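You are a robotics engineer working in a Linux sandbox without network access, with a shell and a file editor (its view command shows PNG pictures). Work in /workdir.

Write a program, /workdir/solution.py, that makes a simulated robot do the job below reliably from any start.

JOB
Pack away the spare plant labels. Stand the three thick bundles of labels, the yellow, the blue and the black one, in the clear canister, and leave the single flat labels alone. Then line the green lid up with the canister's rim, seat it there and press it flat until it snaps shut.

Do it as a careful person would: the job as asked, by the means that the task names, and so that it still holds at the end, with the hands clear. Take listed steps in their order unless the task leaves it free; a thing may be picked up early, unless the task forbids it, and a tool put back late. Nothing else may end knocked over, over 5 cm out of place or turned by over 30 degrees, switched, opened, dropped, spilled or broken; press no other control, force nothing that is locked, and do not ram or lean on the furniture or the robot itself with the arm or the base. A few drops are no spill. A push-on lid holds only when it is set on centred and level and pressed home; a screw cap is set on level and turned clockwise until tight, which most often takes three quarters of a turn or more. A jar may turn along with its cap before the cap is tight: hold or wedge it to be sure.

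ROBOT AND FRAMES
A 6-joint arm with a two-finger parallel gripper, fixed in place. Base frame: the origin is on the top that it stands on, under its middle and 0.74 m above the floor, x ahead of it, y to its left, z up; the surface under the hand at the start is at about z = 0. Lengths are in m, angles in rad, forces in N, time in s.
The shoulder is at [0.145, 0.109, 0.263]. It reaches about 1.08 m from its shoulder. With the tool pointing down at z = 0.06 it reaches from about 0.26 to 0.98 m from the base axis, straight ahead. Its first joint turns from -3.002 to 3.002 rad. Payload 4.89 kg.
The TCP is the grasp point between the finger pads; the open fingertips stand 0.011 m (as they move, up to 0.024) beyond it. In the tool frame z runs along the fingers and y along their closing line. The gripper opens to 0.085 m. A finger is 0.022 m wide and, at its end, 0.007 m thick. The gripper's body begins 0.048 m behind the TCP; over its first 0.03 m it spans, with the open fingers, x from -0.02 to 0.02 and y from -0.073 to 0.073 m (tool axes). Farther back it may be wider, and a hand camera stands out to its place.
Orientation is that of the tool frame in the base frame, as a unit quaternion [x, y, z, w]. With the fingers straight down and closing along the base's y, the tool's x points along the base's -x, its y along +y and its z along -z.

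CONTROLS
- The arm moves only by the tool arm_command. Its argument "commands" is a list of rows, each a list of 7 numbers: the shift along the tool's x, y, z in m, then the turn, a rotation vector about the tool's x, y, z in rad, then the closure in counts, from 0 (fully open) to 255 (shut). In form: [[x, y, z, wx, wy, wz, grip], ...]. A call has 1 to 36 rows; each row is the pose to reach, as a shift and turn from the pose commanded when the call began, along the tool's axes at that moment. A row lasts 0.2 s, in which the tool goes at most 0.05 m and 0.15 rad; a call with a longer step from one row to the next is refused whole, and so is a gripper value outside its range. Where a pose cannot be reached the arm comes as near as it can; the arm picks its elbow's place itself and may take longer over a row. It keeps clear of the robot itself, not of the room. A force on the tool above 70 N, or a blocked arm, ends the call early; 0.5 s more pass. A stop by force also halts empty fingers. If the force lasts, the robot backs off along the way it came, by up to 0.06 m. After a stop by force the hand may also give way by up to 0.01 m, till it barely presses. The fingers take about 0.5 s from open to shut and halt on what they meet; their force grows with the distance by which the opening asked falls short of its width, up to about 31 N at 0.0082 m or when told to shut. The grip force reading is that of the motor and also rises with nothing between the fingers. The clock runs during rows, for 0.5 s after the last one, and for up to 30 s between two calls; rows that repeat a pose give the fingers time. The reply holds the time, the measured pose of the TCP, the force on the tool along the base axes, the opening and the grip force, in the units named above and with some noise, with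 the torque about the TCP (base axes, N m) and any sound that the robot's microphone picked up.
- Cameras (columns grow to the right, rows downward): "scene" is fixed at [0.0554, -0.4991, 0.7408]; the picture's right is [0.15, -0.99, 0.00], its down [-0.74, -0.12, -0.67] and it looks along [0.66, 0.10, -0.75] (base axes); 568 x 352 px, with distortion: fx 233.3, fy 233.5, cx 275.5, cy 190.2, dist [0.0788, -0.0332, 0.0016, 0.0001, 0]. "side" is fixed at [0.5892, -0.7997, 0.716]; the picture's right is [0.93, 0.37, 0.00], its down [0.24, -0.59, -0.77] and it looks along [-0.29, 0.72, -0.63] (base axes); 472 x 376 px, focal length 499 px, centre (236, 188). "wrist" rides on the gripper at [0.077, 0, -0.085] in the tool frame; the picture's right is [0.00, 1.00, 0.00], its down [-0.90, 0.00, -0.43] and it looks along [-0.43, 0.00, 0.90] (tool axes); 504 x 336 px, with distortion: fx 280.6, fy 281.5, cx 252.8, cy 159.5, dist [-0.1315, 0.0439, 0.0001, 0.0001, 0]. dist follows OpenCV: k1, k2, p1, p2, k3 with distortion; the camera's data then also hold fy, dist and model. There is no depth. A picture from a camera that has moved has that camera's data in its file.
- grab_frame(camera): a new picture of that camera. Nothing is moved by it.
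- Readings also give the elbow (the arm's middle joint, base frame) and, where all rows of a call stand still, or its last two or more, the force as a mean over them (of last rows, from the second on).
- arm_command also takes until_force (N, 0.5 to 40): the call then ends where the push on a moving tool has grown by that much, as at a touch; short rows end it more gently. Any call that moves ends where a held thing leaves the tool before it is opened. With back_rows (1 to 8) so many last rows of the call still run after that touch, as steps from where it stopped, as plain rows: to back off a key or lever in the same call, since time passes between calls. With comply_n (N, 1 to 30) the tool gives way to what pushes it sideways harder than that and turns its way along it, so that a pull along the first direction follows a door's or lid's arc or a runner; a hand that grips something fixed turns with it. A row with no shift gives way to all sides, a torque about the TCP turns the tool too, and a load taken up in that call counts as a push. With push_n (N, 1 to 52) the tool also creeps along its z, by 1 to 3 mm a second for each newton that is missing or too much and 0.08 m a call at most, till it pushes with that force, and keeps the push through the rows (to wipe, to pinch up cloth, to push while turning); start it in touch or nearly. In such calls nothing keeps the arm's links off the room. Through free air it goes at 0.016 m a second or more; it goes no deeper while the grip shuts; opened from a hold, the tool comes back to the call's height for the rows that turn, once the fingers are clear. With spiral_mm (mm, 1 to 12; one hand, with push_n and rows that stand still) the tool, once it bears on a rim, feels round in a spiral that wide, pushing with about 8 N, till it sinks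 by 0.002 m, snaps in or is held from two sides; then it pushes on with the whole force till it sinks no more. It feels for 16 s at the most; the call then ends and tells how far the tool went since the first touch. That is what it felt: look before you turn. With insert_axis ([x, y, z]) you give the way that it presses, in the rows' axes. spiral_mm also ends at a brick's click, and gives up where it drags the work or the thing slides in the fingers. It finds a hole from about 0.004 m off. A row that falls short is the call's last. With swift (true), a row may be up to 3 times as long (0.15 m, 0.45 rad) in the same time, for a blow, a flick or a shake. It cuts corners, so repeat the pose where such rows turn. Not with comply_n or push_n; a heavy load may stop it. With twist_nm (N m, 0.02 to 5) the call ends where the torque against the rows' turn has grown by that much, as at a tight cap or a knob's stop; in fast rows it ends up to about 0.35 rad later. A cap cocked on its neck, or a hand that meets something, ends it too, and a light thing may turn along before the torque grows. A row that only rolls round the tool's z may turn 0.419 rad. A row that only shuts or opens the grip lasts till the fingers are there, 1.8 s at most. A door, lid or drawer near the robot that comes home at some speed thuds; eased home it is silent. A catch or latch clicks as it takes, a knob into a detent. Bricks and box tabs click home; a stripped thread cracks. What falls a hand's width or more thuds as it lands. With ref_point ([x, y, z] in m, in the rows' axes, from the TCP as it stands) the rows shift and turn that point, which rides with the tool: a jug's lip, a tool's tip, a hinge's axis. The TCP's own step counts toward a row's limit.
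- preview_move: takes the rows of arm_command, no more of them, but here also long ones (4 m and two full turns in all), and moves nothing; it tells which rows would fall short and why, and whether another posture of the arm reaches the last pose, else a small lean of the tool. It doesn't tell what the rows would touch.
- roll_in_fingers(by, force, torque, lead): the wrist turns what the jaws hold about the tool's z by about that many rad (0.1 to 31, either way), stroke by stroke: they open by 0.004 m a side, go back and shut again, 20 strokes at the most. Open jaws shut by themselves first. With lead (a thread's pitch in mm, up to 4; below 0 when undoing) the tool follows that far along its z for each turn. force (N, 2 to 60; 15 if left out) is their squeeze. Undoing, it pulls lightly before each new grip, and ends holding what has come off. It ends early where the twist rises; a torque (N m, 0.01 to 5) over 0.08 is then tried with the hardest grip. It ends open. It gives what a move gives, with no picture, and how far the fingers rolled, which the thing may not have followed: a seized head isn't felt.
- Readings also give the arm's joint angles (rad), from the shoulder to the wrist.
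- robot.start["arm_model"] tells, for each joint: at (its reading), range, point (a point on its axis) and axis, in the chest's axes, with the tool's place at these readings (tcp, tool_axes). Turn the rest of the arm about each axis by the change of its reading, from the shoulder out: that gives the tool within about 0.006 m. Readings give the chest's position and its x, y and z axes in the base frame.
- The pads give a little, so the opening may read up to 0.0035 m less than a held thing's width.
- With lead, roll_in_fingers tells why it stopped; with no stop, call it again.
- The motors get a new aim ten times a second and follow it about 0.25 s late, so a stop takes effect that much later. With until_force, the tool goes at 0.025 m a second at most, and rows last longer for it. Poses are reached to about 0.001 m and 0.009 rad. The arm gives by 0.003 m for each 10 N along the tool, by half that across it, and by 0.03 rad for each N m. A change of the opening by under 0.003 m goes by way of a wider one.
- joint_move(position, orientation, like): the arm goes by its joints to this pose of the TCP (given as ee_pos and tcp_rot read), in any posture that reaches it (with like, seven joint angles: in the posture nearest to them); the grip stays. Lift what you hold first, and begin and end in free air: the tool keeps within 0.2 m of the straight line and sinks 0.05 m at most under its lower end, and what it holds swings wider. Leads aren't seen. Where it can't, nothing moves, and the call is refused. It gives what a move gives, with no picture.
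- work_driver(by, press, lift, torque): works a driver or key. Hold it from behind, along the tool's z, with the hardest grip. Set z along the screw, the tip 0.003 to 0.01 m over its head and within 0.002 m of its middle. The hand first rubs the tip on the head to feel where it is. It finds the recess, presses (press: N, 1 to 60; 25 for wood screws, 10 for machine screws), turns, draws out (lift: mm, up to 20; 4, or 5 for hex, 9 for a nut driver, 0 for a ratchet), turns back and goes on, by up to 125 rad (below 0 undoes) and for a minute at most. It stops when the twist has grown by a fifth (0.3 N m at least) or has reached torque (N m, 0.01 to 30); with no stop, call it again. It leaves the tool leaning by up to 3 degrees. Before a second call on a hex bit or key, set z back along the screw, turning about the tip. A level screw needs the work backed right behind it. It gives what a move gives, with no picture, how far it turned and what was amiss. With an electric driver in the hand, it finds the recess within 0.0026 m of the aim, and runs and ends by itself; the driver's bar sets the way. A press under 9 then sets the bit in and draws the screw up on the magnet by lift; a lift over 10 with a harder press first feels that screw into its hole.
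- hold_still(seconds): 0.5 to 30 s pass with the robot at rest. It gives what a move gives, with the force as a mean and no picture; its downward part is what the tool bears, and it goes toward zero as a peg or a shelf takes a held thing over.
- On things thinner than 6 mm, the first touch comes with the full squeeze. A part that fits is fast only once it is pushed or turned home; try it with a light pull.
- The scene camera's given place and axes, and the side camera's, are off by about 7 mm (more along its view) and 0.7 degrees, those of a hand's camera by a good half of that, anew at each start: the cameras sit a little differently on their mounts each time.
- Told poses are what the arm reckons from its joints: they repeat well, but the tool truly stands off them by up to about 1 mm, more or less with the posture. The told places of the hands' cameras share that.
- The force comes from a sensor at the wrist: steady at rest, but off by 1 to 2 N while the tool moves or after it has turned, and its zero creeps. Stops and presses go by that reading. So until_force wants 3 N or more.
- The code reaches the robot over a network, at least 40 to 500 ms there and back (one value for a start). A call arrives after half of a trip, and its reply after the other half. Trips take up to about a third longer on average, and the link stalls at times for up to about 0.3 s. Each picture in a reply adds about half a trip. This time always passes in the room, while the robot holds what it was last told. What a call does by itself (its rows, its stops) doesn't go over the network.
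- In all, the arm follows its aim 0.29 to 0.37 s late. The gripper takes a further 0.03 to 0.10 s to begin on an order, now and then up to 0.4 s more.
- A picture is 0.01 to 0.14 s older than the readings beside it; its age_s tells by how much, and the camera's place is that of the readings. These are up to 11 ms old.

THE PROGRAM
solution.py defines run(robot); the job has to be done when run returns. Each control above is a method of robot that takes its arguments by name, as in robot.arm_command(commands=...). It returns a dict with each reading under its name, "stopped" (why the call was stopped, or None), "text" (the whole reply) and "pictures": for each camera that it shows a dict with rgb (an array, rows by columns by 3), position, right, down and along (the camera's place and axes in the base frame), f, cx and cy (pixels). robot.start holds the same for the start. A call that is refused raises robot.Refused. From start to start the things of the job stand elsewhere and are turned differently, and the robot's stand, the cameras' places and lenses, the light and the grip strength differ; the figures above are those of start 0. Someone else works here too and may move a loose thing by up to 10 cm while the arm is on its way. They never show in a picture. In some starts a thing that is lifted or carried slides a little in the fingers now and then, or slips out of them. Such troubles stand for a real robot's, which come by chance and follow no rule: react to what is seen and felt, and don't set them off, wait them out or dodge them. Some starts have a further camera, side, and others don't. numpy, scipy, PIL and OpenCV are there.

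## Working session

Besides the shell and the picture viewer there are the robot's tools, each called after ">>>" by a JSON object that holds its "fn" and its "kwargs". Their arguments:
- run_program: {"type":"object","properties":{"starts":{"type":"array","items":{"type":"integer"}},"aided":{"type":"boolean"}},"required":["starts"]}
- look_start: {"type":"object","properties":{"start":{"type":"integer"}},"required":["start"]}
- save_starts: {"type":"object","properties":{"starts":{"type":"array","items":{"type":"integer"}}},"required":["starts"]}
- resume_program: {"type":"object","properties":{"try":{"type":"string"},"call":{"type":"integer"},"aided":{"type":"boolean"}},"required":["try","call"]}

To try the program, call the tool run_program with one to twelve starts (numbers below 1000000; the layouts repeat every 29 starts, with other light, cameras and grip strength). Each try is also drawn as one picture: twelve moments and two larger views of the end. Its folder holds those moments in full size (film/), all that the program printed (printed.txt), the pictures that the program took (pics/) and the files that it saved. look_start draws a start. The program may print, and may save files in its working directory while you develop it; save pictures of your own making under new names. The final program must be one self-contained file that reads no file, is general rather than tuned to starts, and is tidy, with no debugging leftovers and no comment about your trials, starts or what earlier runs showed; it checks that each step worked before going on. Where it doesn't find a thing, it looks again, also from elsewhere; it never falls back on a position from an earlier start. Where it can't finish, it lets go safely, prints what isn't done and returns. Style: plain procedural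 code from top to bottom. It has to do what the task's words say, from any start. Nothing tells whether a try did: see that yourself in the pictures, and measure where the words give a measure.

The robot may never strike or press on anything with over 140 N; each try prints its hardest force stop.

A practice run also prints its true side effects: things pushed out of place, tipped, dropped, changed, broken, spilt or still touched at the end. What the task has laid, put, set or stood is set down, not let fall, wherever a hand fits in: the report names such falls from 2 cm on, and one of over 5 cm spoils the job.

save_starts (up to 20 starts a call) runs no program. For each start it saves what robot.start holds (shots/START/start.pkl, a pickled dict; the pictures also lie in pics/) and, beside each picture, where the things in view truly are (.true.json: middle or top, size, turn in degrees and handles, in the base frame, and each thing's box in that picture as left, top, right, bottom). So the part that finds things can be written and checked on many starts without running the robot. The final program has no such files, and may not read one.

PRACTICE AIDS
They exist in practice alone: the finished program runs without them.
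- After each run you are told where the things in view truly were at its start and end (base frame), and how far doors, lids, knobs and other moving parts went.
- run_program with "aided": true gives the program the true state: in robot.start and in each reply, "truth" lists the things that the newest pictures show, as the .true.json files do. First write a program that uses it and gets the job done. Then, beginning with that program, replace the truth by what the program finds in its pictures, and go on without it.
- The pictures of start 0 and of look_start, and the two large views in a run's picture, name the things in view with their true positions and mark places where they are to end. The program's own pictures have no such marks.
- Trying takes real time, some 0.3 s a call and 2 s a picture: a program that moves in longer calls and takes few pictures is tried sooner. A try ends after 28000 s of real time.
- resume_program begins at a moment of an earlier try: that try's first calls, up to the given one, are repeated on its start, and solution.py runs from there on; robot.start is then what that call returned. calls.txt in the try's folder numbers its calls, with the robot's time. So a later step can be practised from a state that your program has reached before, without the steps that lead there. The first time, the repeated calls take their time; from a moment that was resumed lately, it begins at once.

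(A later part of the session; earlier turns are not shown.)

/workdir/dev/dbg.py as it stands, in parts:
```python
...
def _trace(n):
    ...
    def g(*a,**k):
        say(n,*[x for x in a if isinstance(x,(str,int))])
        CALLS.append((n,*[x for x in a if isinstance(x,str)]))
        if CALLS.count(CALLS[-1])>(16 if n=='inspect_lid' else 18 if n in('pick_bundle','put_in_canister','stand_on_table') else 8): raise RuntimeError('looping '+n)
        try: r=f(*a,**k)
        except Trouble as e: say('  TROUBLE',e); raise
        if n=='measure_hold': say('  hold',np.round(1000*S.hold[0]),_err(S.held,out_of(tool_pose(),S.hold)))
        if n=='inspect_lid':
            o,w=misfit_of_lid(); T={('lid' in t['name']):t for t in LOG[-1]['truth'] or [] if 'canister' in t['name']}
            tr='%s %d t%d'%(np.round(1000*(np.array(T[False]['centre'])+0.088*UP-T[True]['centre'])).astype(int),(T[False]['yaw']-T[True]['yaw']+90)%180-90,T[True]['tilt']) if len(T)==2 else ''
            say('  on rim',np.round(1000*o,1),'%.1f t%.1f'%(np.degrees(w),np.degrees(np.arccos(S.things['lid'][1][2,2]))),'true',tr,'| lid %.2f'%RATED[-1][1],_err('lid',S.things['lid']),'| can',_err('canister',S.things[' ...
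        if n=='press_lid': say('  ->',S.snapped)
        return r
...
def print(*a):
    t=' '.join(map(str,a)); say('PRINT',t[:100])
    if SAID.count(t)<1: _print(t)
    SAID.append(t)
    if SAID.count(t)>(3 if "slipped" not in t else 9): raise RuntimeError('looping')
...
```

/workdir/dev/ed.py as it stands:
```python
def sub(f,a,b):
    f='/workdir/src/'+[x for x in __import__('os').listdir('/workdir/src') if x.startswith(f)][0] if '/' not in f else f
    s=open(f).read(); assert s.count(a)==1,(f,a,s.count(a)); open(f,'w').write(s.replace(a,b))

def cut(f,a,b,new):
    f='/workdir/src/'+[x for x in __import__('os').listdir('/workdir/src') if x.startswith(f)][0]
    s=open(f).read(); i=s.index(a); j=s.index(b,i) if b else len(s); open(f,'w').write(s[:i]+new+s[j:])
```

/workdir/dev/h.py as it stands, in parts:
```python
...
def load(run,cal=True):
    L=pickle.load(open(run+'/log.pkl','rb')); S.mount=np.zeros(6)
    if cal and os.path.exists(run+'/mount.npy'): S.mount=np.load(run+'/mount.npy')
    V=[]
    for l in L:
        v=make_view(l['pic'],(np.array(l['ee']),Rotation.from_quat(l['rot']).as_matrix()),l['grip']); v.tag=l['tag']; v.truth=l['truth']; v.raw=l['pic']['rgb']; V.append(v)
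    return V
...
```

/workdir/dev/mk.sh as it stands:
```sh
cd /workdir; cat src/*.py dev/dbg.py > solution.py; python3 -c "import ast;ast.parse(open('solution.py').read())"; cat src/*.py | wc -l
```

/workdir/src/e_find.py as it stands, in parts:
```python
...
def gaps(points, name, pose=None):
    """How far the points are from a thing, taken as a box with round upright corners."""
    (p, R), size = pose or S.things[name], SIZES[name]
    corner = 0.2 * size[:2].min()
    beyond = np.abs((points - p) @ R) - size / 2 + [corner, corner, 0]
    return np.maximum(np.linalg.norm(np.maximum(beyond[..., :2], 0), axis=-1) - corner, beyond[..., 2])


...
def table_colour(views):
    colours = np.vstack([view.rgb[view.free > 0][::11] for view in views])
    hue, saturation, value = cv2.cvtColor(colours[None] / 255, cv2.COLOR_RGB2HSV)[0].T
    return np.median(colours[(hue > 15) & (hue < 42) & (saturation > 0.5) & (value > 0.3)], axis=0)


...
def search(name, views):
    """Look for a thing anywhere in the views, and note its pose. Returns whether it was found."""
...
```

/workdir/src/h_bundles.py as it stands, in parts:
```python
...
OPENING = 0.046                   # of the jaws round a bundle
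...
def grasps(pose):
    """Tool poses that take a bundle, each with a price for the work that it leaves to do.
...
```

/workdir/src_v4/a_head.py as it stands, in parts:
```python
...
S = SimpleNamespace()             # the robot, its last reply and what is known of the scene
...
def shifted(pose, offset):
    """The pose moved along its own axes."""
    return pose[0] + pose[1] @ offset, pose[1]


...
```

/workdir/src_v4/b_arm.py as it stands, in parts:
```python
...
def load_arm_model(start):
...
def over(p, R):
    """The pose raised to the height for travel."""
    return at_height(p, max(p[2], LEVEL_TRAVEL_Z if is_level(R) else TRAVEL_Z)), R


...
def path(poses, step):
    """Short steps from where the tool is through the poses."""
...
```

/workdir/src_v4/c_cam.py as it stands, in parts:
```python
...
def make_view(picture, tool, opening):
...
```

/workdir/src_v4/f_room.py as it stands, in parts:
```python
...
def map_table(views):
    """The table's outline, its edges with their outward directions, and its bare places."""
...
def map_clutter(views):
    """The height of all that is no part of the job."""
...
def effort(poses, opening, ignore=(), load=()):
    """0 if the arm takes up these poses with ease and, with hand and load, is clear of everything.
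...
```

```bash
cd /workdir && grep -vE "PRINT|confirm (lid|canister|blue|black) 0.[6-9]" runs/093_start15/trace.txt | cut -c1-120 | head -120
```

```text
-1 0s take_stock
13 55s   search canister 14 True 0.68/0.34 [ 0.453 -0.436  0.092] e[ 3 -1  0] y-0.0 t0/0
13 55s   search lid 14 True 0.83/0.09 [ 0.596 -0.042  0.014] 
16 89s   search yellow 17 True 0.74/0.34 [ 0.456 -0.092  0.069] e[ 1 -1  0] y0.1 t0/0
16 89s   search blue 17 True 0.77/0.53 [ 0.573 -0.221  0.069] e[2 0 0] y-2.5 t0/0
16 89s   search black 17 True 0.85/0.41 [ 0.312 -0.268  0.069] e[ 2 -1  0] y0.0 t0/0
16 89s pick_bundle yellow 14
17 113s   confirm yellow 0.83 e[2 0 0] y1.1 t0/0 
18 119s   confirm yellow 0.75 e[2 0 0] y1.3 t0/0 
18 124s put_in_canister
18 126s   TROUBLE the yellow bundle slipped out
21 147s   search yellow 3 True 0.71/0.31 [ 0.399 -0.249  0.016] e[ 2  1 -1] y0.3 t89/91
21 147s pick_bundle yellow 14
22 156s   confirm yellow 0.78 e[ 1  1 -1] y0.5 t89/91 
23 162s   confirm yellow 0.67 e[ 1  1 -1] y0.4 t89/91 
23 168s stand_on_table
23 174s   TROUBLE the yellow bundle slipped out
26 197s   search yellow 3 False 0.56/0.40  
40 251s   search yellow 14 True 0.82/0.31 [ 0.38 -0.15  0.01] e[ 2  0 -3] y86.5 t89/90
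40 251s pick_bundle yellow 14
41 263s   confirm yellow 0.69 e[ 2  0 -3] y86.6 t89/90 
42 269s   confirm yellow 0.55 e[ 3  1 -3] y87.0 t89/90 LOST
42 269s   TROUBLE the yellow bundle is not where it was
45 292s   confirm canister 0.54 e[ 4 -3  0] y-1.0 t0/0 
45 292s   search yellow 3 False 0.39/0.31  
59 346s   search yellow 14 True 0.82/0.33 [ 0.38  -0.15   0.011] e[ 2  0 -2] y-58.6 t89/90
59 346s pick_bundle yellow 14
60 358s   confirm yellow 0.67 e[ 2  0 -2] y-58.5 t89/90 
61 364s   confirm yellow 0.60 e[ 2  1 -2] y-58.9 t89/90 
61 369s stand_on_table
61 383s   TROUBLE the yellow bundle slipped out
64 408s   search yellow 3 True 0.72/0.36 [ 0.153 -0.242  0.014] e[ 0 -1 -2] y-0.2 t88/90
64 408s pick_bundle yellow 14
65 420s   confirm yellow 0.78 e[ 2 -1 -2] y0.2 t88/90 
66 426s   confirm yellow 0.56 e[ 2 -1 -2] y0.2 t88/90 
66 432s stand_on_table
69 479s   search yellow 3 True 0.73/0.38 [ 0.277 -0.355  0.016] e[3 0 0] y0.3 t89/90
69 479s pick_bundle yellow 14
70 491s   confirm yellow 0.85 e[ 2 -1  0] y0.3 t89/90 
71 497s   confirm yellow 0.74 e[ 2 -1  0] y0.4 t89/90 
71 503s stand_on_table
71 508s   TROUBLE the yellow bundle slipped out
74 527s   search yellow 3 True 0.70/0.35 [ 0.308 -0.35   0.013] e[2 0 0] y64.9 t89/90
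74 527s pick_bundle yellow 14
75 540s   confirm yellow 0.81 e[ 1 -2  0] y65.3 t89/90 
76 546s   confirm yellow 0.73 e[ 1 -2  0] y64.9 t89/90 
76 551s stand_on_table
79 597s   search yellow 3 True 0.82/0.36 [ 0.308 -0.362  0.069] e[ 2 -1  0] y-0.6 t0/0
79 597s pick_bundle yellow 14
80 610s   confirm yellow 0.71 e[ 1 -2  0] y0.1 t0/0 
81 616s   confirm yellow 0.80 e[ 1 -2  0] y-0.3 t0/0 
81 621s put_in_canister
81 624s   TROUBLE the yellow bundle slipped out
84 640s   search yellow 3 False 0.38/0.37  
98 695s   search yellow 14 True 0.81/0.38 [ 0.438 -0.338  0.011] e[ 3  0 -2] y66.1 t89/90
98 695s pick_bundle yellow 14
98 695s   TROUBLE there is no room to take the yellow bundle
98 695s pick_bundle yellow 14
98 695s   TROUBLE there is no room to take the yellow bundle
98 695s pick_bundle yellow 14
98 695s   TROUBLE there is no room to take the yellow bundle
98 695s pick_bundle yellow 14
98 695s   TROUBLE there is no room to take the yellow bundle
98 695s Traceback (most recent call last):
  File "solution.py", line 1455, in attempt
    return step(*arguments)
  File "solution.py", line 1112, in pack
    pick_bundle(name, limit)
    ~~~~~~~~~~~^^^^^^^^^^^^^
  File "solution.py", line 1529, in g
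    try: r=f(*a,**k)
           ~^^^^^^^^
  File "solution.py", line 1012, in pick_bundle
    raise Trouble(f"there is no room to take the {name} bundle")
<run_path>.Trouble: there is no room to take the yellow bundle

During handling of the above exception, another exception occurred:

Traceback (most recent call last):
  File "solution.py", line 1548, in run
    try: _run(robot)
         ~~~~^^^^^^^
  File "solution.py", line 1484, in run
    persist(pack, name, limit)
    ~~~~~~~^^^^^^^^^^^^^^^^^^^
  File "solution.py", line 1466, in persist
    result = attempt(step, *arguments)
  File "solution.py", line 1457, in attempt
    print(trouble)
    ~~~~~^^^^^^^^^
  File "solution.py", line 1545, in print
    if SAID.count(t)>(3 if "slipped" not in t else 9): raise RuntimeError('looping')
                                                       ^^^^^^^^^^^^^^^^^^^^^^^^^^^^^
RuntimeError: looping
```

View /workdir/runs/093_start15/film.png

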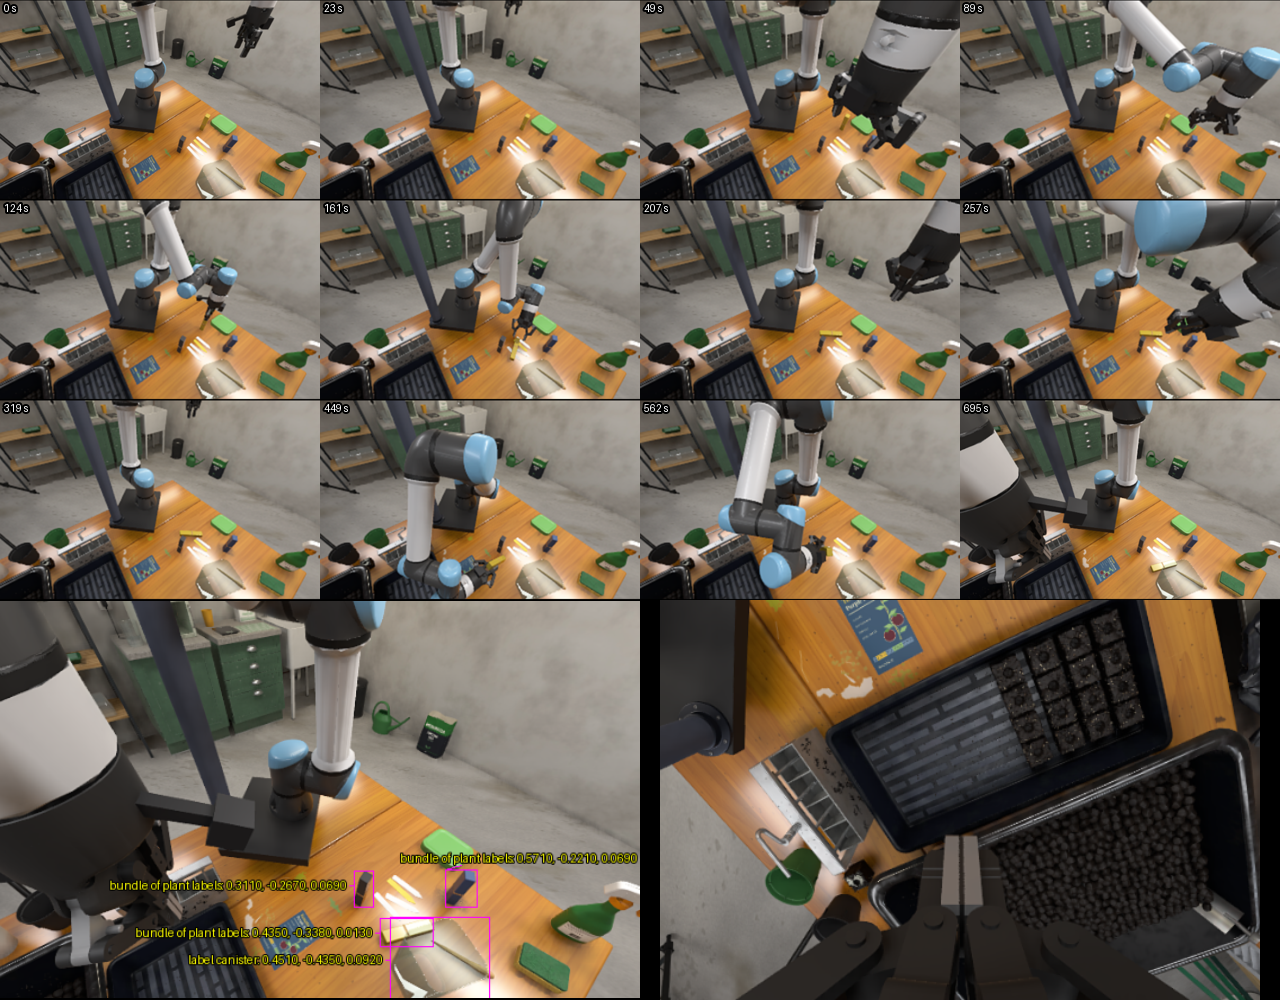

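```bash
cd /workdir && cat > dev/t52.py <<'EOF'
import pickle,sys,glob,numpy as np,cv2,os
src=''.join(open('/workdir/src/'+f).read() for f in sorted(os.listdir('/workdir/src')) if f.endswith('.py'))
exec(src)
def V(e): return make_view(e['pic'],(np.array(e['ee']),Rotation.from_quat(e['rot']).as_matrix()),e['grip'])
L=pickle.load(open('/workdir/runs/093_start15/log.pkl','rb'))
st=pickle.load(open(sorted(glob.glob('/workdir/shots/15/start.pkl')+glob.glob('/workdir/shots/0/start.pkl'))[-1],'rb'))
load_arm_model(st); S.held=None; S.tried=[]; S.first={}
S.mount=L[-1]['mount']; W=[V(e) for e in L[:17]]; S.wood=table_colour(W[:14]); map_table(W)
S.things=dict(L[17]['things']); S.last=dict(S.things); map_clutter(W)
S.things.pop('yellow'); print(search('yellow',[V(e) for e in L[85:99]]))
pickle.dump({k:v for k,v in vars(S).items()},open('/workdir/out/S15.pkl','wb'))
pose=S.things['yellow']; print(np.round(pose[0],3),np.round(pose[1],2), gaps(pose[0]+np.outer([-.069,0,.069],pose[1][:,2]),'canister'))
for grasp,price in grasps(pose):
    way=[shifted(grasp,[0,0,-b]) for b in (0,.03,.07,.14)]
    print(price,np.round(grasp[0],3),np.round(grasp[1][:,2],2),round(effort(way+[over(*way[-1])],OPENING,['yellow']),1), round(effort(way+[over(*way[-1])],OPENING,['yellow','blue','black']),1))
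EOF
python3 dev/t52.py
```

```text
True
[ 0.438 -0.338  0.011] [[-0.   -0.4   0.92]
 [-0.02  0.92  0.39]
 [-1.   -0.01 -0.01]] [0.04149866 0.03786466 0.05948813]
6 [ 0.459 -0.329  0.028] [-0.59 -0.26 -0.76] 13.2 13.2
6.5 [ 0.449 -0.334  0.029] [-0.31 -0.15 -0.94] 30.4 30.4
7 [ 0.438 -0.338  0.026] [ 0.01 -0.01 -1.  ] 30.4 30.4
8 [ 0.496 -0.313  0.028] [-0.59 -0.26 -0.76] 13.0 0.0
9 [ 0.483 -0.319  0.026] [ 0.01 -0.01 -1.  ] 7.9 7.9
9 [ 0.393 -0.358  0.026] [ 0.01 -0.01 -1.  ] 28.4 28.4
6 [ 0.417 -0.347  0.028] [ 0.6   0.24 -0.76] 28.5 28.5
6.5 [ 0.427 -0.343  0.029] [ 0.32  0.12 -0.94] 29.7 29.7
7 [ 0.438 -0.338  0.026] [ 0.01 -0.01 -1.  ] 30.4 30.4
8 [ 0.38  -0.363  0.028] [ 0.6   0.24 -0.76] 21.0 21.0
9 [ 0.393 -0.358  0.026] [ 0.01 -0.01 -1.  ] 28.4 28.4
9 [ 0.483 -0.319  0.026] [ 0.01 -0.01 -1.  ] 7.9 7.9
```

```bash
cd /workdir && python3 - <<'EOF'
exec(open('dev/ed.py').read())
sub('dev/dbg.py','''if SAID.count(t)>(3 if "slipped" not in t else 9): raise''','''if SAID.count(t)>(12 if "room" in t else 5 if "slipped" not in t else 12): raise''')
sub('dev/dbg.py','''else 18 if n in(''','''else 30 if n in(''')
EOF
sh dev/mk.sh
```

```text
1491
```

>>> {"fn": "run_program", "kwargs": {"starts": [15,2,16,17,107,1021,1026], "aided": true}}

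```text
start 15: the program ran to its end; ended at 493 s after 264 calls; force stops 0; side effects: none; picture: runs/094_start15/film.png
truly, at the start (base frame, m): bundle of plant labels middle [0.455, -0.091, 0.069], turned 151.0 degrees; label canister middle [0.45, -0.435, 0.092], turned 26.0 degrees; bundle of plant labels middle [0.31, -0.267, 0.069], turned -28.0 degrees; bundle of plant labels middle [0.571, -0.221, 0.069], turned -10.0 degrees
truly, at the end (base frame, m): bundle of plant labels middle [0.464, -0.462, 0.073], turned 115.0 degrees; label canister middle [0.451, -0.435, 0.092], turned 25.0 degrees; bundle of plant labels middle [0.451, -0.434, 0.073], turned -65.0 degrees; bundle of plant labels middle [0.439, -0.408, 0.073], turned -65.0 degrees; canister lid middle [0.451, -0.435, 0.18], turned 26.0 degrees; marker cap middle [0.528, -0.532, 0.01], turned 131.0 degrees; wooden dibber middle [0.56, -0.373, 0.007], turned -141.0 degrees; garden marker middle [0.487, -0.567, 0.009], turned 131.0 degrees; plant label middle [0.392, -0.272, 0.001], turned 133.0 degrees; plant label middle [0.413, -0.246, 0.001], turned 140.0 degrees; plant label middle [0.433, -0.22, 0.001], turned 133.0 degrees; plant label middle [0.454, -0.194, 0.001], turned 138.0 degrees
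truly, parts that move: plant mister trigger turns from 0 (shut) to 20 (open) degrees: -0 at the start, -0 to -0 on the way, -0 at the end
Done: the three bundles stand in the canister, and its lid has snapped shut.

start 2: the program ran to its end; ended at 538 s after 268 calls; force stops 0; side effects: none; picture: runs/094_start2/film.png
truly, at the start (base frame, m): bundle of plant labels middle [0.745, -0.167, 0.069], turned 47.0 degrees; label canister middle [0.327, -0.54, 0.092], turned -19.0 degrees; bundle of plant labels middle [0.15, -0.304, 0.069], turned -167.0 degrees; bundle of plant labels middle [0.325, -0.202, 0.069], turned -175.0 degrees; plant label middle [0.357, -0.308, 0.001], turned 133.0 degrees; plant label middle [0.378, -0.281, 0.001], turned 140.0 degrees; plant label middle [0.398, -0.255, 0.001], turned 133.0 degrees; plant label middle [0.419, -0.229, 0.001], turned 138.0 degrees; wooden dibber middle [0.525, -0.408, 0.007], turned -141.0 degrees
truly, at the end (base frame, m): bundle of plant labels middle [0.338, -0.511, 0.073], turned 71.0 degrees; label canister middle [0.328, -0.54, 0.092], turned -19.0 degrees; bundle of plant labels middle [0.327, -0.539, 0.073], turned -109.0 degrees; bundle of plant labels middle [0.319, -0.57, 0.073], turned -108.0 degrees; canister lid middle [0.328, -0.54, 0.179], turned 160.0 degrees; garden marker middle [0.452, -0.602, 0.009], turned 131.0 degrees; marker cap middle [0.493, -0.567, 0.01], turned 131.0 degrees; seed packet middle [0.405, -0.75, 0.02], turned 140.0 degrees; soil block middle [0.119, -0.698, 0.026], turned 130.0 degrees; soil block middle [0.154, -0.739, 0.026], turned 132.0 degrees; wooden dibber middle [0.525, -0.408, 0.007], turned -141.0 degrees; soil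 block middle [0.079, -0.653, 0.026], turned 131.0 degrees; plant label middle [0.357, -0.308, 0.001], turned 133.0 degrees; soil block middle [0.189, -0.78, 0.026], turned 131.0 degrees
truly, parts that move: plant mister trigger turns from 0 (shut) to 20 (open) degrees: -0 at the start, -0 to -0 on the way, -0 at the end; soil blocker plunger slides from 0 (shut) to 53 (open) mm: -0 at the start, -0 to -0 on the way, -0 at the end
Done: the three bundles stand in the canister, and its lid has snapped shut.

start 16: the program ran to its end; ended at 440 s after 245 calls; force stops 0; side effects: none; picture: runs/094_start16/film.png
truly, at the start (base frame, m): bundle of plant labels middle [0.646, -0.484, 0.069], turned -41.0 degrees; label canister middle [0.306, -0.528, 0.092], turned -148.0 degrees; bundle of plant labels middle [0.33, -0.386, 0.069], turned 156.0 degrees; bundle of plant labels middle [0.332, -0.18, 0.069], turned -65.0 degrees
truly, at the end (base frame, m): bundle of plant labels middle [0.325, -0.556, 0.073], turned -58.0 degrees; label canister middle [0.306, -0.529, 0.092], turned -148.0 degrees; bundle of plant labels middle [0.306, -0.528, 0.073], turned 122.0 degrees; bundle of plant labels middle [0.289, -0.503, 0.073], turned -57.0 degrees; canister lid middle [0.306, -0.529, 0.179], turned -148.0 degrees; soil block middle [0.154, -0.663, 0.026], turned 130.0 degrees; soil block middle [0.189, -0.703, 0.026], turned 132.0 degrees; soil block middle [0.115, -0.618, 0.026], turned 131.0 degrees; garden marker middle [0.487, -0.567, 0.009], turned 131.0 degrees; soil block middle [0.225, -0.744, 0.026], turned 131.0 degrees; marker cap middle [0.528, -0.532, 0.01], turned 131.0 degrees; soil block middle [0.117, -0.694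, 0.026], turned 132.0 degrees; seed packet middle [0.441, -0.715, 0.02], turned 140.0 degrees; soil block middle [0.153, -0.735, 0.026], turned 131.0 degrees; soil block middle [0.078, -0.649, 0.026], turned 131.0 degrees; seed packet middle [0.129, -0.395, 0.001], turned -49.0 degrees
truly, parts that move: plant mister trigger turns from 0 (shut) to 20 (open) degrees: -0 at the start, -0 to -0 on the way, -0 at the end
Done: the three bundles stand in the canister, and its lid has snapped shut.

start 17: the program ran to its end; ended at 527 s after 286 calls; force stops 0; side effects: none; picture: runs/094_start17/film.png
truly, at the start (base frame, m): bundle of plant labels middle [0.684, -0.256, 0.069], turned -134.0 degrees; label canister middle [0.42, -0.431, 0.092], turned -157.0 degrees; bundle of plant labels middle [0.286, -0.251, 0.069], turned 59.0 degrees; bundle of plant labels middle [0.334, -0.069, 0.069], turned 126.0 degrees; plant label middle [0.454, -0.194, 0.001], turned 138.0 degrees; plant mister trigger middle [0.894, -0.278, 0.18], turned to -0.0 degrees (shut 0.0, open 20.0); plant label middle [0.433, -0.22, 0.001], turned 133.0 degrees; canister lid middle [0.594, -0.042, 0.014], turned 135.0 degrees; plant label middle [0.413, -0.246, 0.001], turned 140.0 degrees; wooden dibber middle [0.56, -0.373, 0.007], turned -141.0 degrees; plant label middle [0.392, -0.272, 0.001], turned 133.0 degrees
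truly, at the end (base frame, m): bundle of plant labels middle [0.432, -0.46, 0.073], turned 112.0 degrees; label canister middle [0.42, -0.432, 0.092], turned -158.0 degrees; bundle of plant labels middle [0.421, -0.432, 0.073], turned 112.0 degrees; bundle of plant labels middle [0.409, -0.404, 0.073], turned 113.0 degrees; canister lid middle [0.42, -0.432, 0.179], turned 22.0 degrees; marker cap middle [0.528, -0.532, 0.01], turned 131.0 degrees; garden marker middle [0.487, -0.567, 0.009], turned 131.0 degrees; wooden dibber middle [0.56, -0.373, 0.007], turned -141.0 degrees; plant label middle [0.392, -0.272, 0.001], turned 133.0 degrees; plant label middle [0.413, -0.246, 0.001], turned 140.0 degrees; plant label middle [0.433, -0.22, 0.001], turned 133.0 degrees; plant label middle [0.454, -0.194, 0.001], turned 138.0 degrees
truly, parts that move: plant mister trigger turns from 0 (shut) to 20 (open) degrees: -0 at the start, -0 to -0 on the way, -0 at the end
the blue bundle slipped out
Done: the three bundles stand in the canister, and its lid has snapped shut.

start 107: the program ran to its end; ended at 474 s after 270 calls; force stops 0; side effects: none; picture: runs/094_start107/film.png
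truly, at the start (base frame, m): bundle of plant labels middle [0.718, -0.162, 0.069], turned -65.0 degrees; label canister middle [0.324, -0.542, 0.092], turned -58.0 degrees; bundle of plant labels middle [0.285, -0.23, 0.069], turned -8.0 degrees; bundle of plant labels middle [0.31, -0.18, 0.069], turned -6.0 degrees; soil block middle [0.115, -0.618, 0.026], turned 131.0 degrees; soil block middle [0.154, -0.663, 0.026], turned 130.0 degrees; seed packet middle [0.129, -0.395, 0.001], turned -49.0 degrees; soil block middle [0.189, -0.703, 0.026], turned 132.0 degrees
truly, at the end (base frame, m): bundle of plant labels middle [0.351, -0.529, 0.073], turned -147.0 degrees; label canister middle [0.324, -0.542, 0.092], turned -58.0 degrees; bundle of plant labels middle [0.324, -0.542, 0.073], turned 32.0 degrees; bundle of plant labels middle [0.298, -0.559, 0.073], turned 32.0 degrees; canister lid middle [0.324, -0.542, 0.179], turned 122.0 degrees; garden marker middle [0.487, -0.567, 0.009], turned 131.0 degrees; soil block middle [0.154, -0.663, 0.026], turned 130.0 degrees; soil block middle [0.189, -0.703, 0.026], turned 132.0 degrees; soil block middle [0.115, -0.618, 0.026], turned 131.0 degrees; soil block middle [0.225, -0.744, 0.026], turned 131.0 degrees; marker cap middle [0.528, -0.532, 0.01], turned 131.0 degrees; seed packet middle [0.441, -0.715, 0.02], turned 140.0 degrees; soil block middle [0.117, -0.694, 0.026], turned 132.0 degrees; soil block middle [0.153, -0.735, 0.026], turned 131.0 degrees; seed packet middle [0.382, -0.758, 0.003], turned 79.0 degrees; soil block middle [0.078, -0.649, 0.026], turned 131.0 degrees
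truly, parts that move: plant mister trigger turns from 0 (shut) to 20 (open) degrees: -0 at the start, -0 to -0 on the way, -0 at the end
Done: the three bundles stand in the canister, and its lid has snapped shut.

start 1021: the program ran to its end; ended at 554 s after 266 calls; force stops 0; side effects: none; picture: runs/094_start1021/film.png
truly, at the start (base frame, m): bundle of plant labels middle [0.664, 0.02, 0.069], turned 60.0 degrees; label canister middle [0.643, -0.403, 0.092], turned 96.0 degrees; bundle of plant labels middle [0.505, -0.194, 0.069], turned 22.0 degrees; bundle of plant labels middle [0.297, -0.255, 0.013], turned 170.0 degrees; soil blocker plunger middle [0.14, -0.574, 0.107], slid to -0.0 (shut 0.0, open 0.053); soil blocker middle [0.14, -0.575, 0.087], turned -92.0 degrees; seed packet middle [0.371, -0.388, 0.001], turned -4.0 degrees; soil block middle [0.518, -0.556, 0.026], turned 176.0 degrees; soil block middle [0.514, -0.604, 0.026], turned 176.0 degrees; seed tray middle [0.463, -0.64, 0.032], turned 176.0 degrees
truly, at the end (base frame, m): bundle of plant labels middle [0.673, -0.4, 0.073], turned 6.0 degrees; label canister middle [0.644, -0.404, 0.092], turned 95.0 degrees; bundle of plant labels middle [0.642, -0.404, 0.073], turned 6.0 degrees; bundle of plant labels middle [0.613, -0.404, 0.073], turned -175.0 degrees; canister lid middle [0.644, -0.404, 0.179], turned -86.0 degrees; soil block middle [0.631, -0.564, 0.026], turned 177.0 degrees; soil block middle [0.578, -0.56, 0.026], turned 175.0 degrees; soil block middle [0.685, -0.567, 0.026], turned 176.0 degrees; soil block middle [0.518, -0.556, 0.026], turned 176.0 degrees; garden marker middle [0.745, -0.257, 0.009], turned 176.0 degrees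; seed packet middle [0.817, -0.394, 0.02], turned -175.0 degrees; soil block middle [0.628, -0.612, 0.026], turned 176.0 degrees; soil block middle [0.681, -0.615, 0.026], turned 177.0 degrees; soil block middle [0.574, -0.608, 0.026], turned 177.0 degrees; seed packet middle [0.806, -0.466, 0.003], turned 124.0 degrees; seed packet middle [0.84, -0.44, 0.005], turned -174.0 degrees
truly, parts that move: soil blocker plunger slides from 0 (shut) to 53 (open) mm: -0 at the start, -0 to -0 on the way, -0 at the end; plant mister trigger turns from 0 (shut) to 20 (open) degrees: -0 at the start, -0 to -0 on the way, -0 at the end
Done: the three bundles stand in the canister, and its lid has snapped shut.

start 1026: the program ran to its end; ended at 479 s after 269 calls; force stops 0; side effects: none; picture: runs/094_start1026/film.png
truly, at the start (base frame, m): bundle of plant labels middle [0.745, -0.127, 0.069], turned 1.0 degrees; label canister middle [0.367, -0.491, 0.092], turned 44.0 degrees; bundle of plant labels middle [0.347, -0.374, 0.069], turned 133.0 degrees; bundle of plant labels middle [0.557, -0.226, 0.069], turned -93.0 degrees; plant label middle [0.392, -0.272, 0.001], turned 133.0 degrees
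truly, at the end (base frame, m): bundle of plant labels middle [0.389, -0.514, 0.073], turned -46.0 degrees; label canister middle [0.367, -0.492, 0.092], turned 44.0 degrees; bundle of plant labels middle [0.366, -0.49, 0.073], turned 135.0 degrees; bundle of plant labels middle [0.346, -0.47, 0.073], turned -46.0 degrees; canister lid middle [0.367, -0.492, 0.18], turned -135.0 degrees; garden marker middle [0.487, -0.567, 0.009], turned 131.0 degrees; marker cap middle [0.528, -0.532, 0.01], turned 131.0 degrees; seed packet middle [0.441, -0.715, 0.02], turned 140.0 degrees; plant label middle [0.392, -0.272, 0.001], turned 133.0 degrees; wooden dibber middle [0.56, -0.373, 0.007], turned -141.0 degrees; soil block middle [0.154, -0.663, 0.026], turned 130.0 degrees; soil block middle [0.189, -0.703, 0.026], turned 132.0 degrees
truly, parts that move: plant mister trigger turns from 0 (shut) to 20 (open) degrees: -0 at the start, -0 to -0 on the way, -0 at the end
Done: the three bundles stand in the canister, and its lid has snapped shut.
```

```bash
cd /workdir && cat > dev/t53.py <<'EOF'
import pickle,sys,glob,numpy as np,cv2,os,re
src=''.join(open('/workdir/src/'+f).read() for f in sorted(os.listdir('/workdir/src')) if f.endswith('.py'))
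exec(src)
n=0; rows=[]; runs=0; slipruns=0
for d in sorted(glob.glob('/workdir/runs/0[5-9]*')):
    if not os.path.exists(d+'/trace.txt'): continue
    T=open(d+'/trace.txt').read().splitlines(); runs+=1
    idx=[i for i,l in enumerate(T) if re.search(r'TROUBLE the (yellow|blue|black)( bundle)? .*slipped',l)]
    if not idx: continue
    slipruns+=1
    L=pickle.load(open(d+'/log.pkl','rb'))
    for i in idx:
        name=re.search(r'(yellow|blue|black)',T[i]).group(1)
        nxt=[l for l in T[i:] if 'search '+name in l and 'True' in l]
        if not nxt: rows.append((d[-13:],name,'never found')); continue
        k=int(nxt[0].split()[0]); p=np.array([float(x) for x in re.search(r'\[([-\d. ]+)\]',nxt[0]).group(1).split()])
        th=None
        for e in L[k+1:k+2]:
            th=e['things']
        if not th or name not in th or 'canister' not in th: rows.append((d[-13:],name,np.round(p,3))); continue
        S.things=th; pose=th[name]; ends=pose[0]+np.outer([-.05,0,.05],pose[1][:,2])
        rows.append((d[-13:],name,'stand' if abs(pose[1][2,2])>.9 else 'lie',np.round(p,2),'can',np.round(1000*gaps(ends,'canister')).astype(int),'lid',int(1000*gaps(ends,'lid').min()) if 'lid' in th else None))
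for r in rows: print(*r)
print(runs,slipruns,len(rows))
EOF
python3 dev/t53.py
```

```text
s/064_start15 yellow lie [ 0.37 -0.23  0.02] can [179 164 149] lid 196
s/064_start15 yellow lie [ 0.52 -0.18  0.02] can [161 189 225] lid 84
s/064_start15 black lie [ 0.27 -0.36  0.02] can [135 124 130] lid 339
s/064_start15 black stand [ 0.29 -0.38  0.07] can [101 101 101] lid 389
s/064_start16 yellow lie [ 0.69 -0.39  0.01] can [309 336 368] lid 242
s/064_start19 blue stand [ 0.48 -0.31  0.07] can [235 235 235] lid 220
s/064_start20 blue stand [ 0.33 -0.33  0.07] can [142 142 142] lid 324
s/065_start25 yellow stand [ 0.41 -0.38  0.07] can [98 98 98] lid 269
s/065_start25 yellow lie [ 0.49 -0.3   0.01] can [157 207 257] lid 111
s/065_start25 yellow stand [ 0.33 -0.39  0.07] can [86 86 86] lid 319
s/065_start25 black lie [ 0.17 -0.3   0.02] can [205 254 303] lid 362
s/065_start25 black lie [ 0.21 -0.35  0.01] can [144 186 230] lid 359
ns/066_start2 yellow lie [ 0.57 -0.27  0.02] can [306 298 299] lid 86
ns/066_start6 yellow lie [0.66 0.12 0.02] can [413 463 513] lid 139
ns/066_start6 yellow lie [0.69 0.09 0.01] can [381 425 471] lid 184
s/074_start13 blue lie [ 0.46 -0.21  0.02] can [221 209 203] lid 49
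s/074_start13 black lie [ 0.23 -0.27  0.01] can [82 81 95] lid 212
s/074_start13 black lie [ 0.28 -0.29  0.01] can [35 50 88] lid 183
s/074_start13 black lie [ 0.13 -0.5   0.02] can [120 114 114] lid 483
s/074_start14 black stand [ 0.2  -0.5   0.07] can [112 112 112] lid 443
s/074_start17 black lie [ 0.16 -0.24  0.02] can [209 255 303] lid 370
s/074_start17 black lie [ 0.2  -0.35  0.02] can [205 159 115] lid 394
/076_start101 yellow stand [ 0.57 -0.42  0.07] can [166 166 166] lid 227
/076_start105 black lie [ 0.13 -0.33  0.01] can [286 238 191] lid 434
/076_start106 blue stand [ 0.5  -0.27  0.07] can [284 284 284] lid 171
/076_start107 blue lie [ 0.29 -0.07  0.01] can [355 398 443] lid 212
/076_start107 blue lie [ 0.39 -0.24  0.01] can [229 233 247] lid 192
s/081_start13 yellow lie [ 0.43 -0.47  0.02] can [100  95 110] lid 243
084_start1012 blue lie [ 0.4  -0.26  0.02] can [123 166 212] lid 191
084_start1012 blue lie [ 0.4  -0.25  0.02] can [129 171 217] lid 189
089_start1012 yellow stand [ 0.66 -0.16  0.07] can [395 395 395] lid 63
089_start1012 yellow lie [ 0.53 -0.13  0.01] can [340 341 349] lid 48
089_start1012 yellow stand [ 0.38 -0.4   0.07] can [48 48 48] lid 350
092_start1012 yellow lie [ 0.7  -0.21  0.02] can [431 418 410] lid 73
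092_start1027 blue lie [ 0.42 -0.15  0.01] can [ 95 145 195] lid 252
092_start1035 yellow stand [ 0.72 -0.16  0.07] can [483 483 483] lid 105
092_start1035 yellow stand [ 0.72 -0.16  0.07] can [482 482 482] lid 104
093_start1012 yellow stand [ 0.65 -0.16  0.07] can [410 410 410] lid 57
093_start1012 yellow stand [ 0.57 -0.29  0.07] can [269 269 269] lid 167
093_start1012 blue stand [ 0.41 -0.12  0.07] can [295 295 295] lid 129
s/093_start13 yellow stand [ 0.55 -0.34  0.07] can [202 202 202] lid 152
s/093_start13 black stand [ 0.15 -0.27  0.07] can [130 130 130] lid 327
s/093_start15 yellow lie [ 0.4  -0.25  0.02] can [ 99 135 173] lid 181
s/093_start15 yellow lie [ 0.38 -0.15  0.01] can [250 234 225] lid 129
s/093_start15 yellow lie [ 0.15 -0.24  0.01] can [267 285 311] lid 385
s/093_start15 yellow lie [ 0.31 -0.35  0.01] can [ 99  98 116] lid 313
s/093_start15 yellow [ 0.438 -0.338  0.011]
s/093_start25 black lie [ 0.29 -0.41  0.01] can [ 35  83 132] lid 361
s/093_start25 black lie [ 0.28 -0.4   0.01] can [ 49  98 148] lid 360
s/093_start25 black lie [ 0.42 -0.04  0.01] can [393 439 485] lid 42
ns/093_start6 blue stand [ 0.26 -0.34  0.07] can [330 330 330] lid 493
s/094_start17 blue stand [ 0.33 -0.07  0.07] can [313 313 313] lid 181
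s/094_start17 blue stand [ 0.33 -0.07  0.07] can [312 312 312] lid 182
71 26 53
```

```bash
cd /workdir && cat src/*.py > solution.py && cp solution.py clean_v5.py && rm -rf src_v5 && cp -r src src_v5 && python3 -c "import ast;ast.parse(open('solution.py').read())" && awk 'length>120' solution.py; grep -nE "truth|pickle|open\(|start [0-9]|trial" solution.py; (python3 -m pyflakes solution.py 2>/dev/null || true); md5sum solution.py
```

```text
26b8b9430a44c65ee411089610a7aee7  solution.py
```

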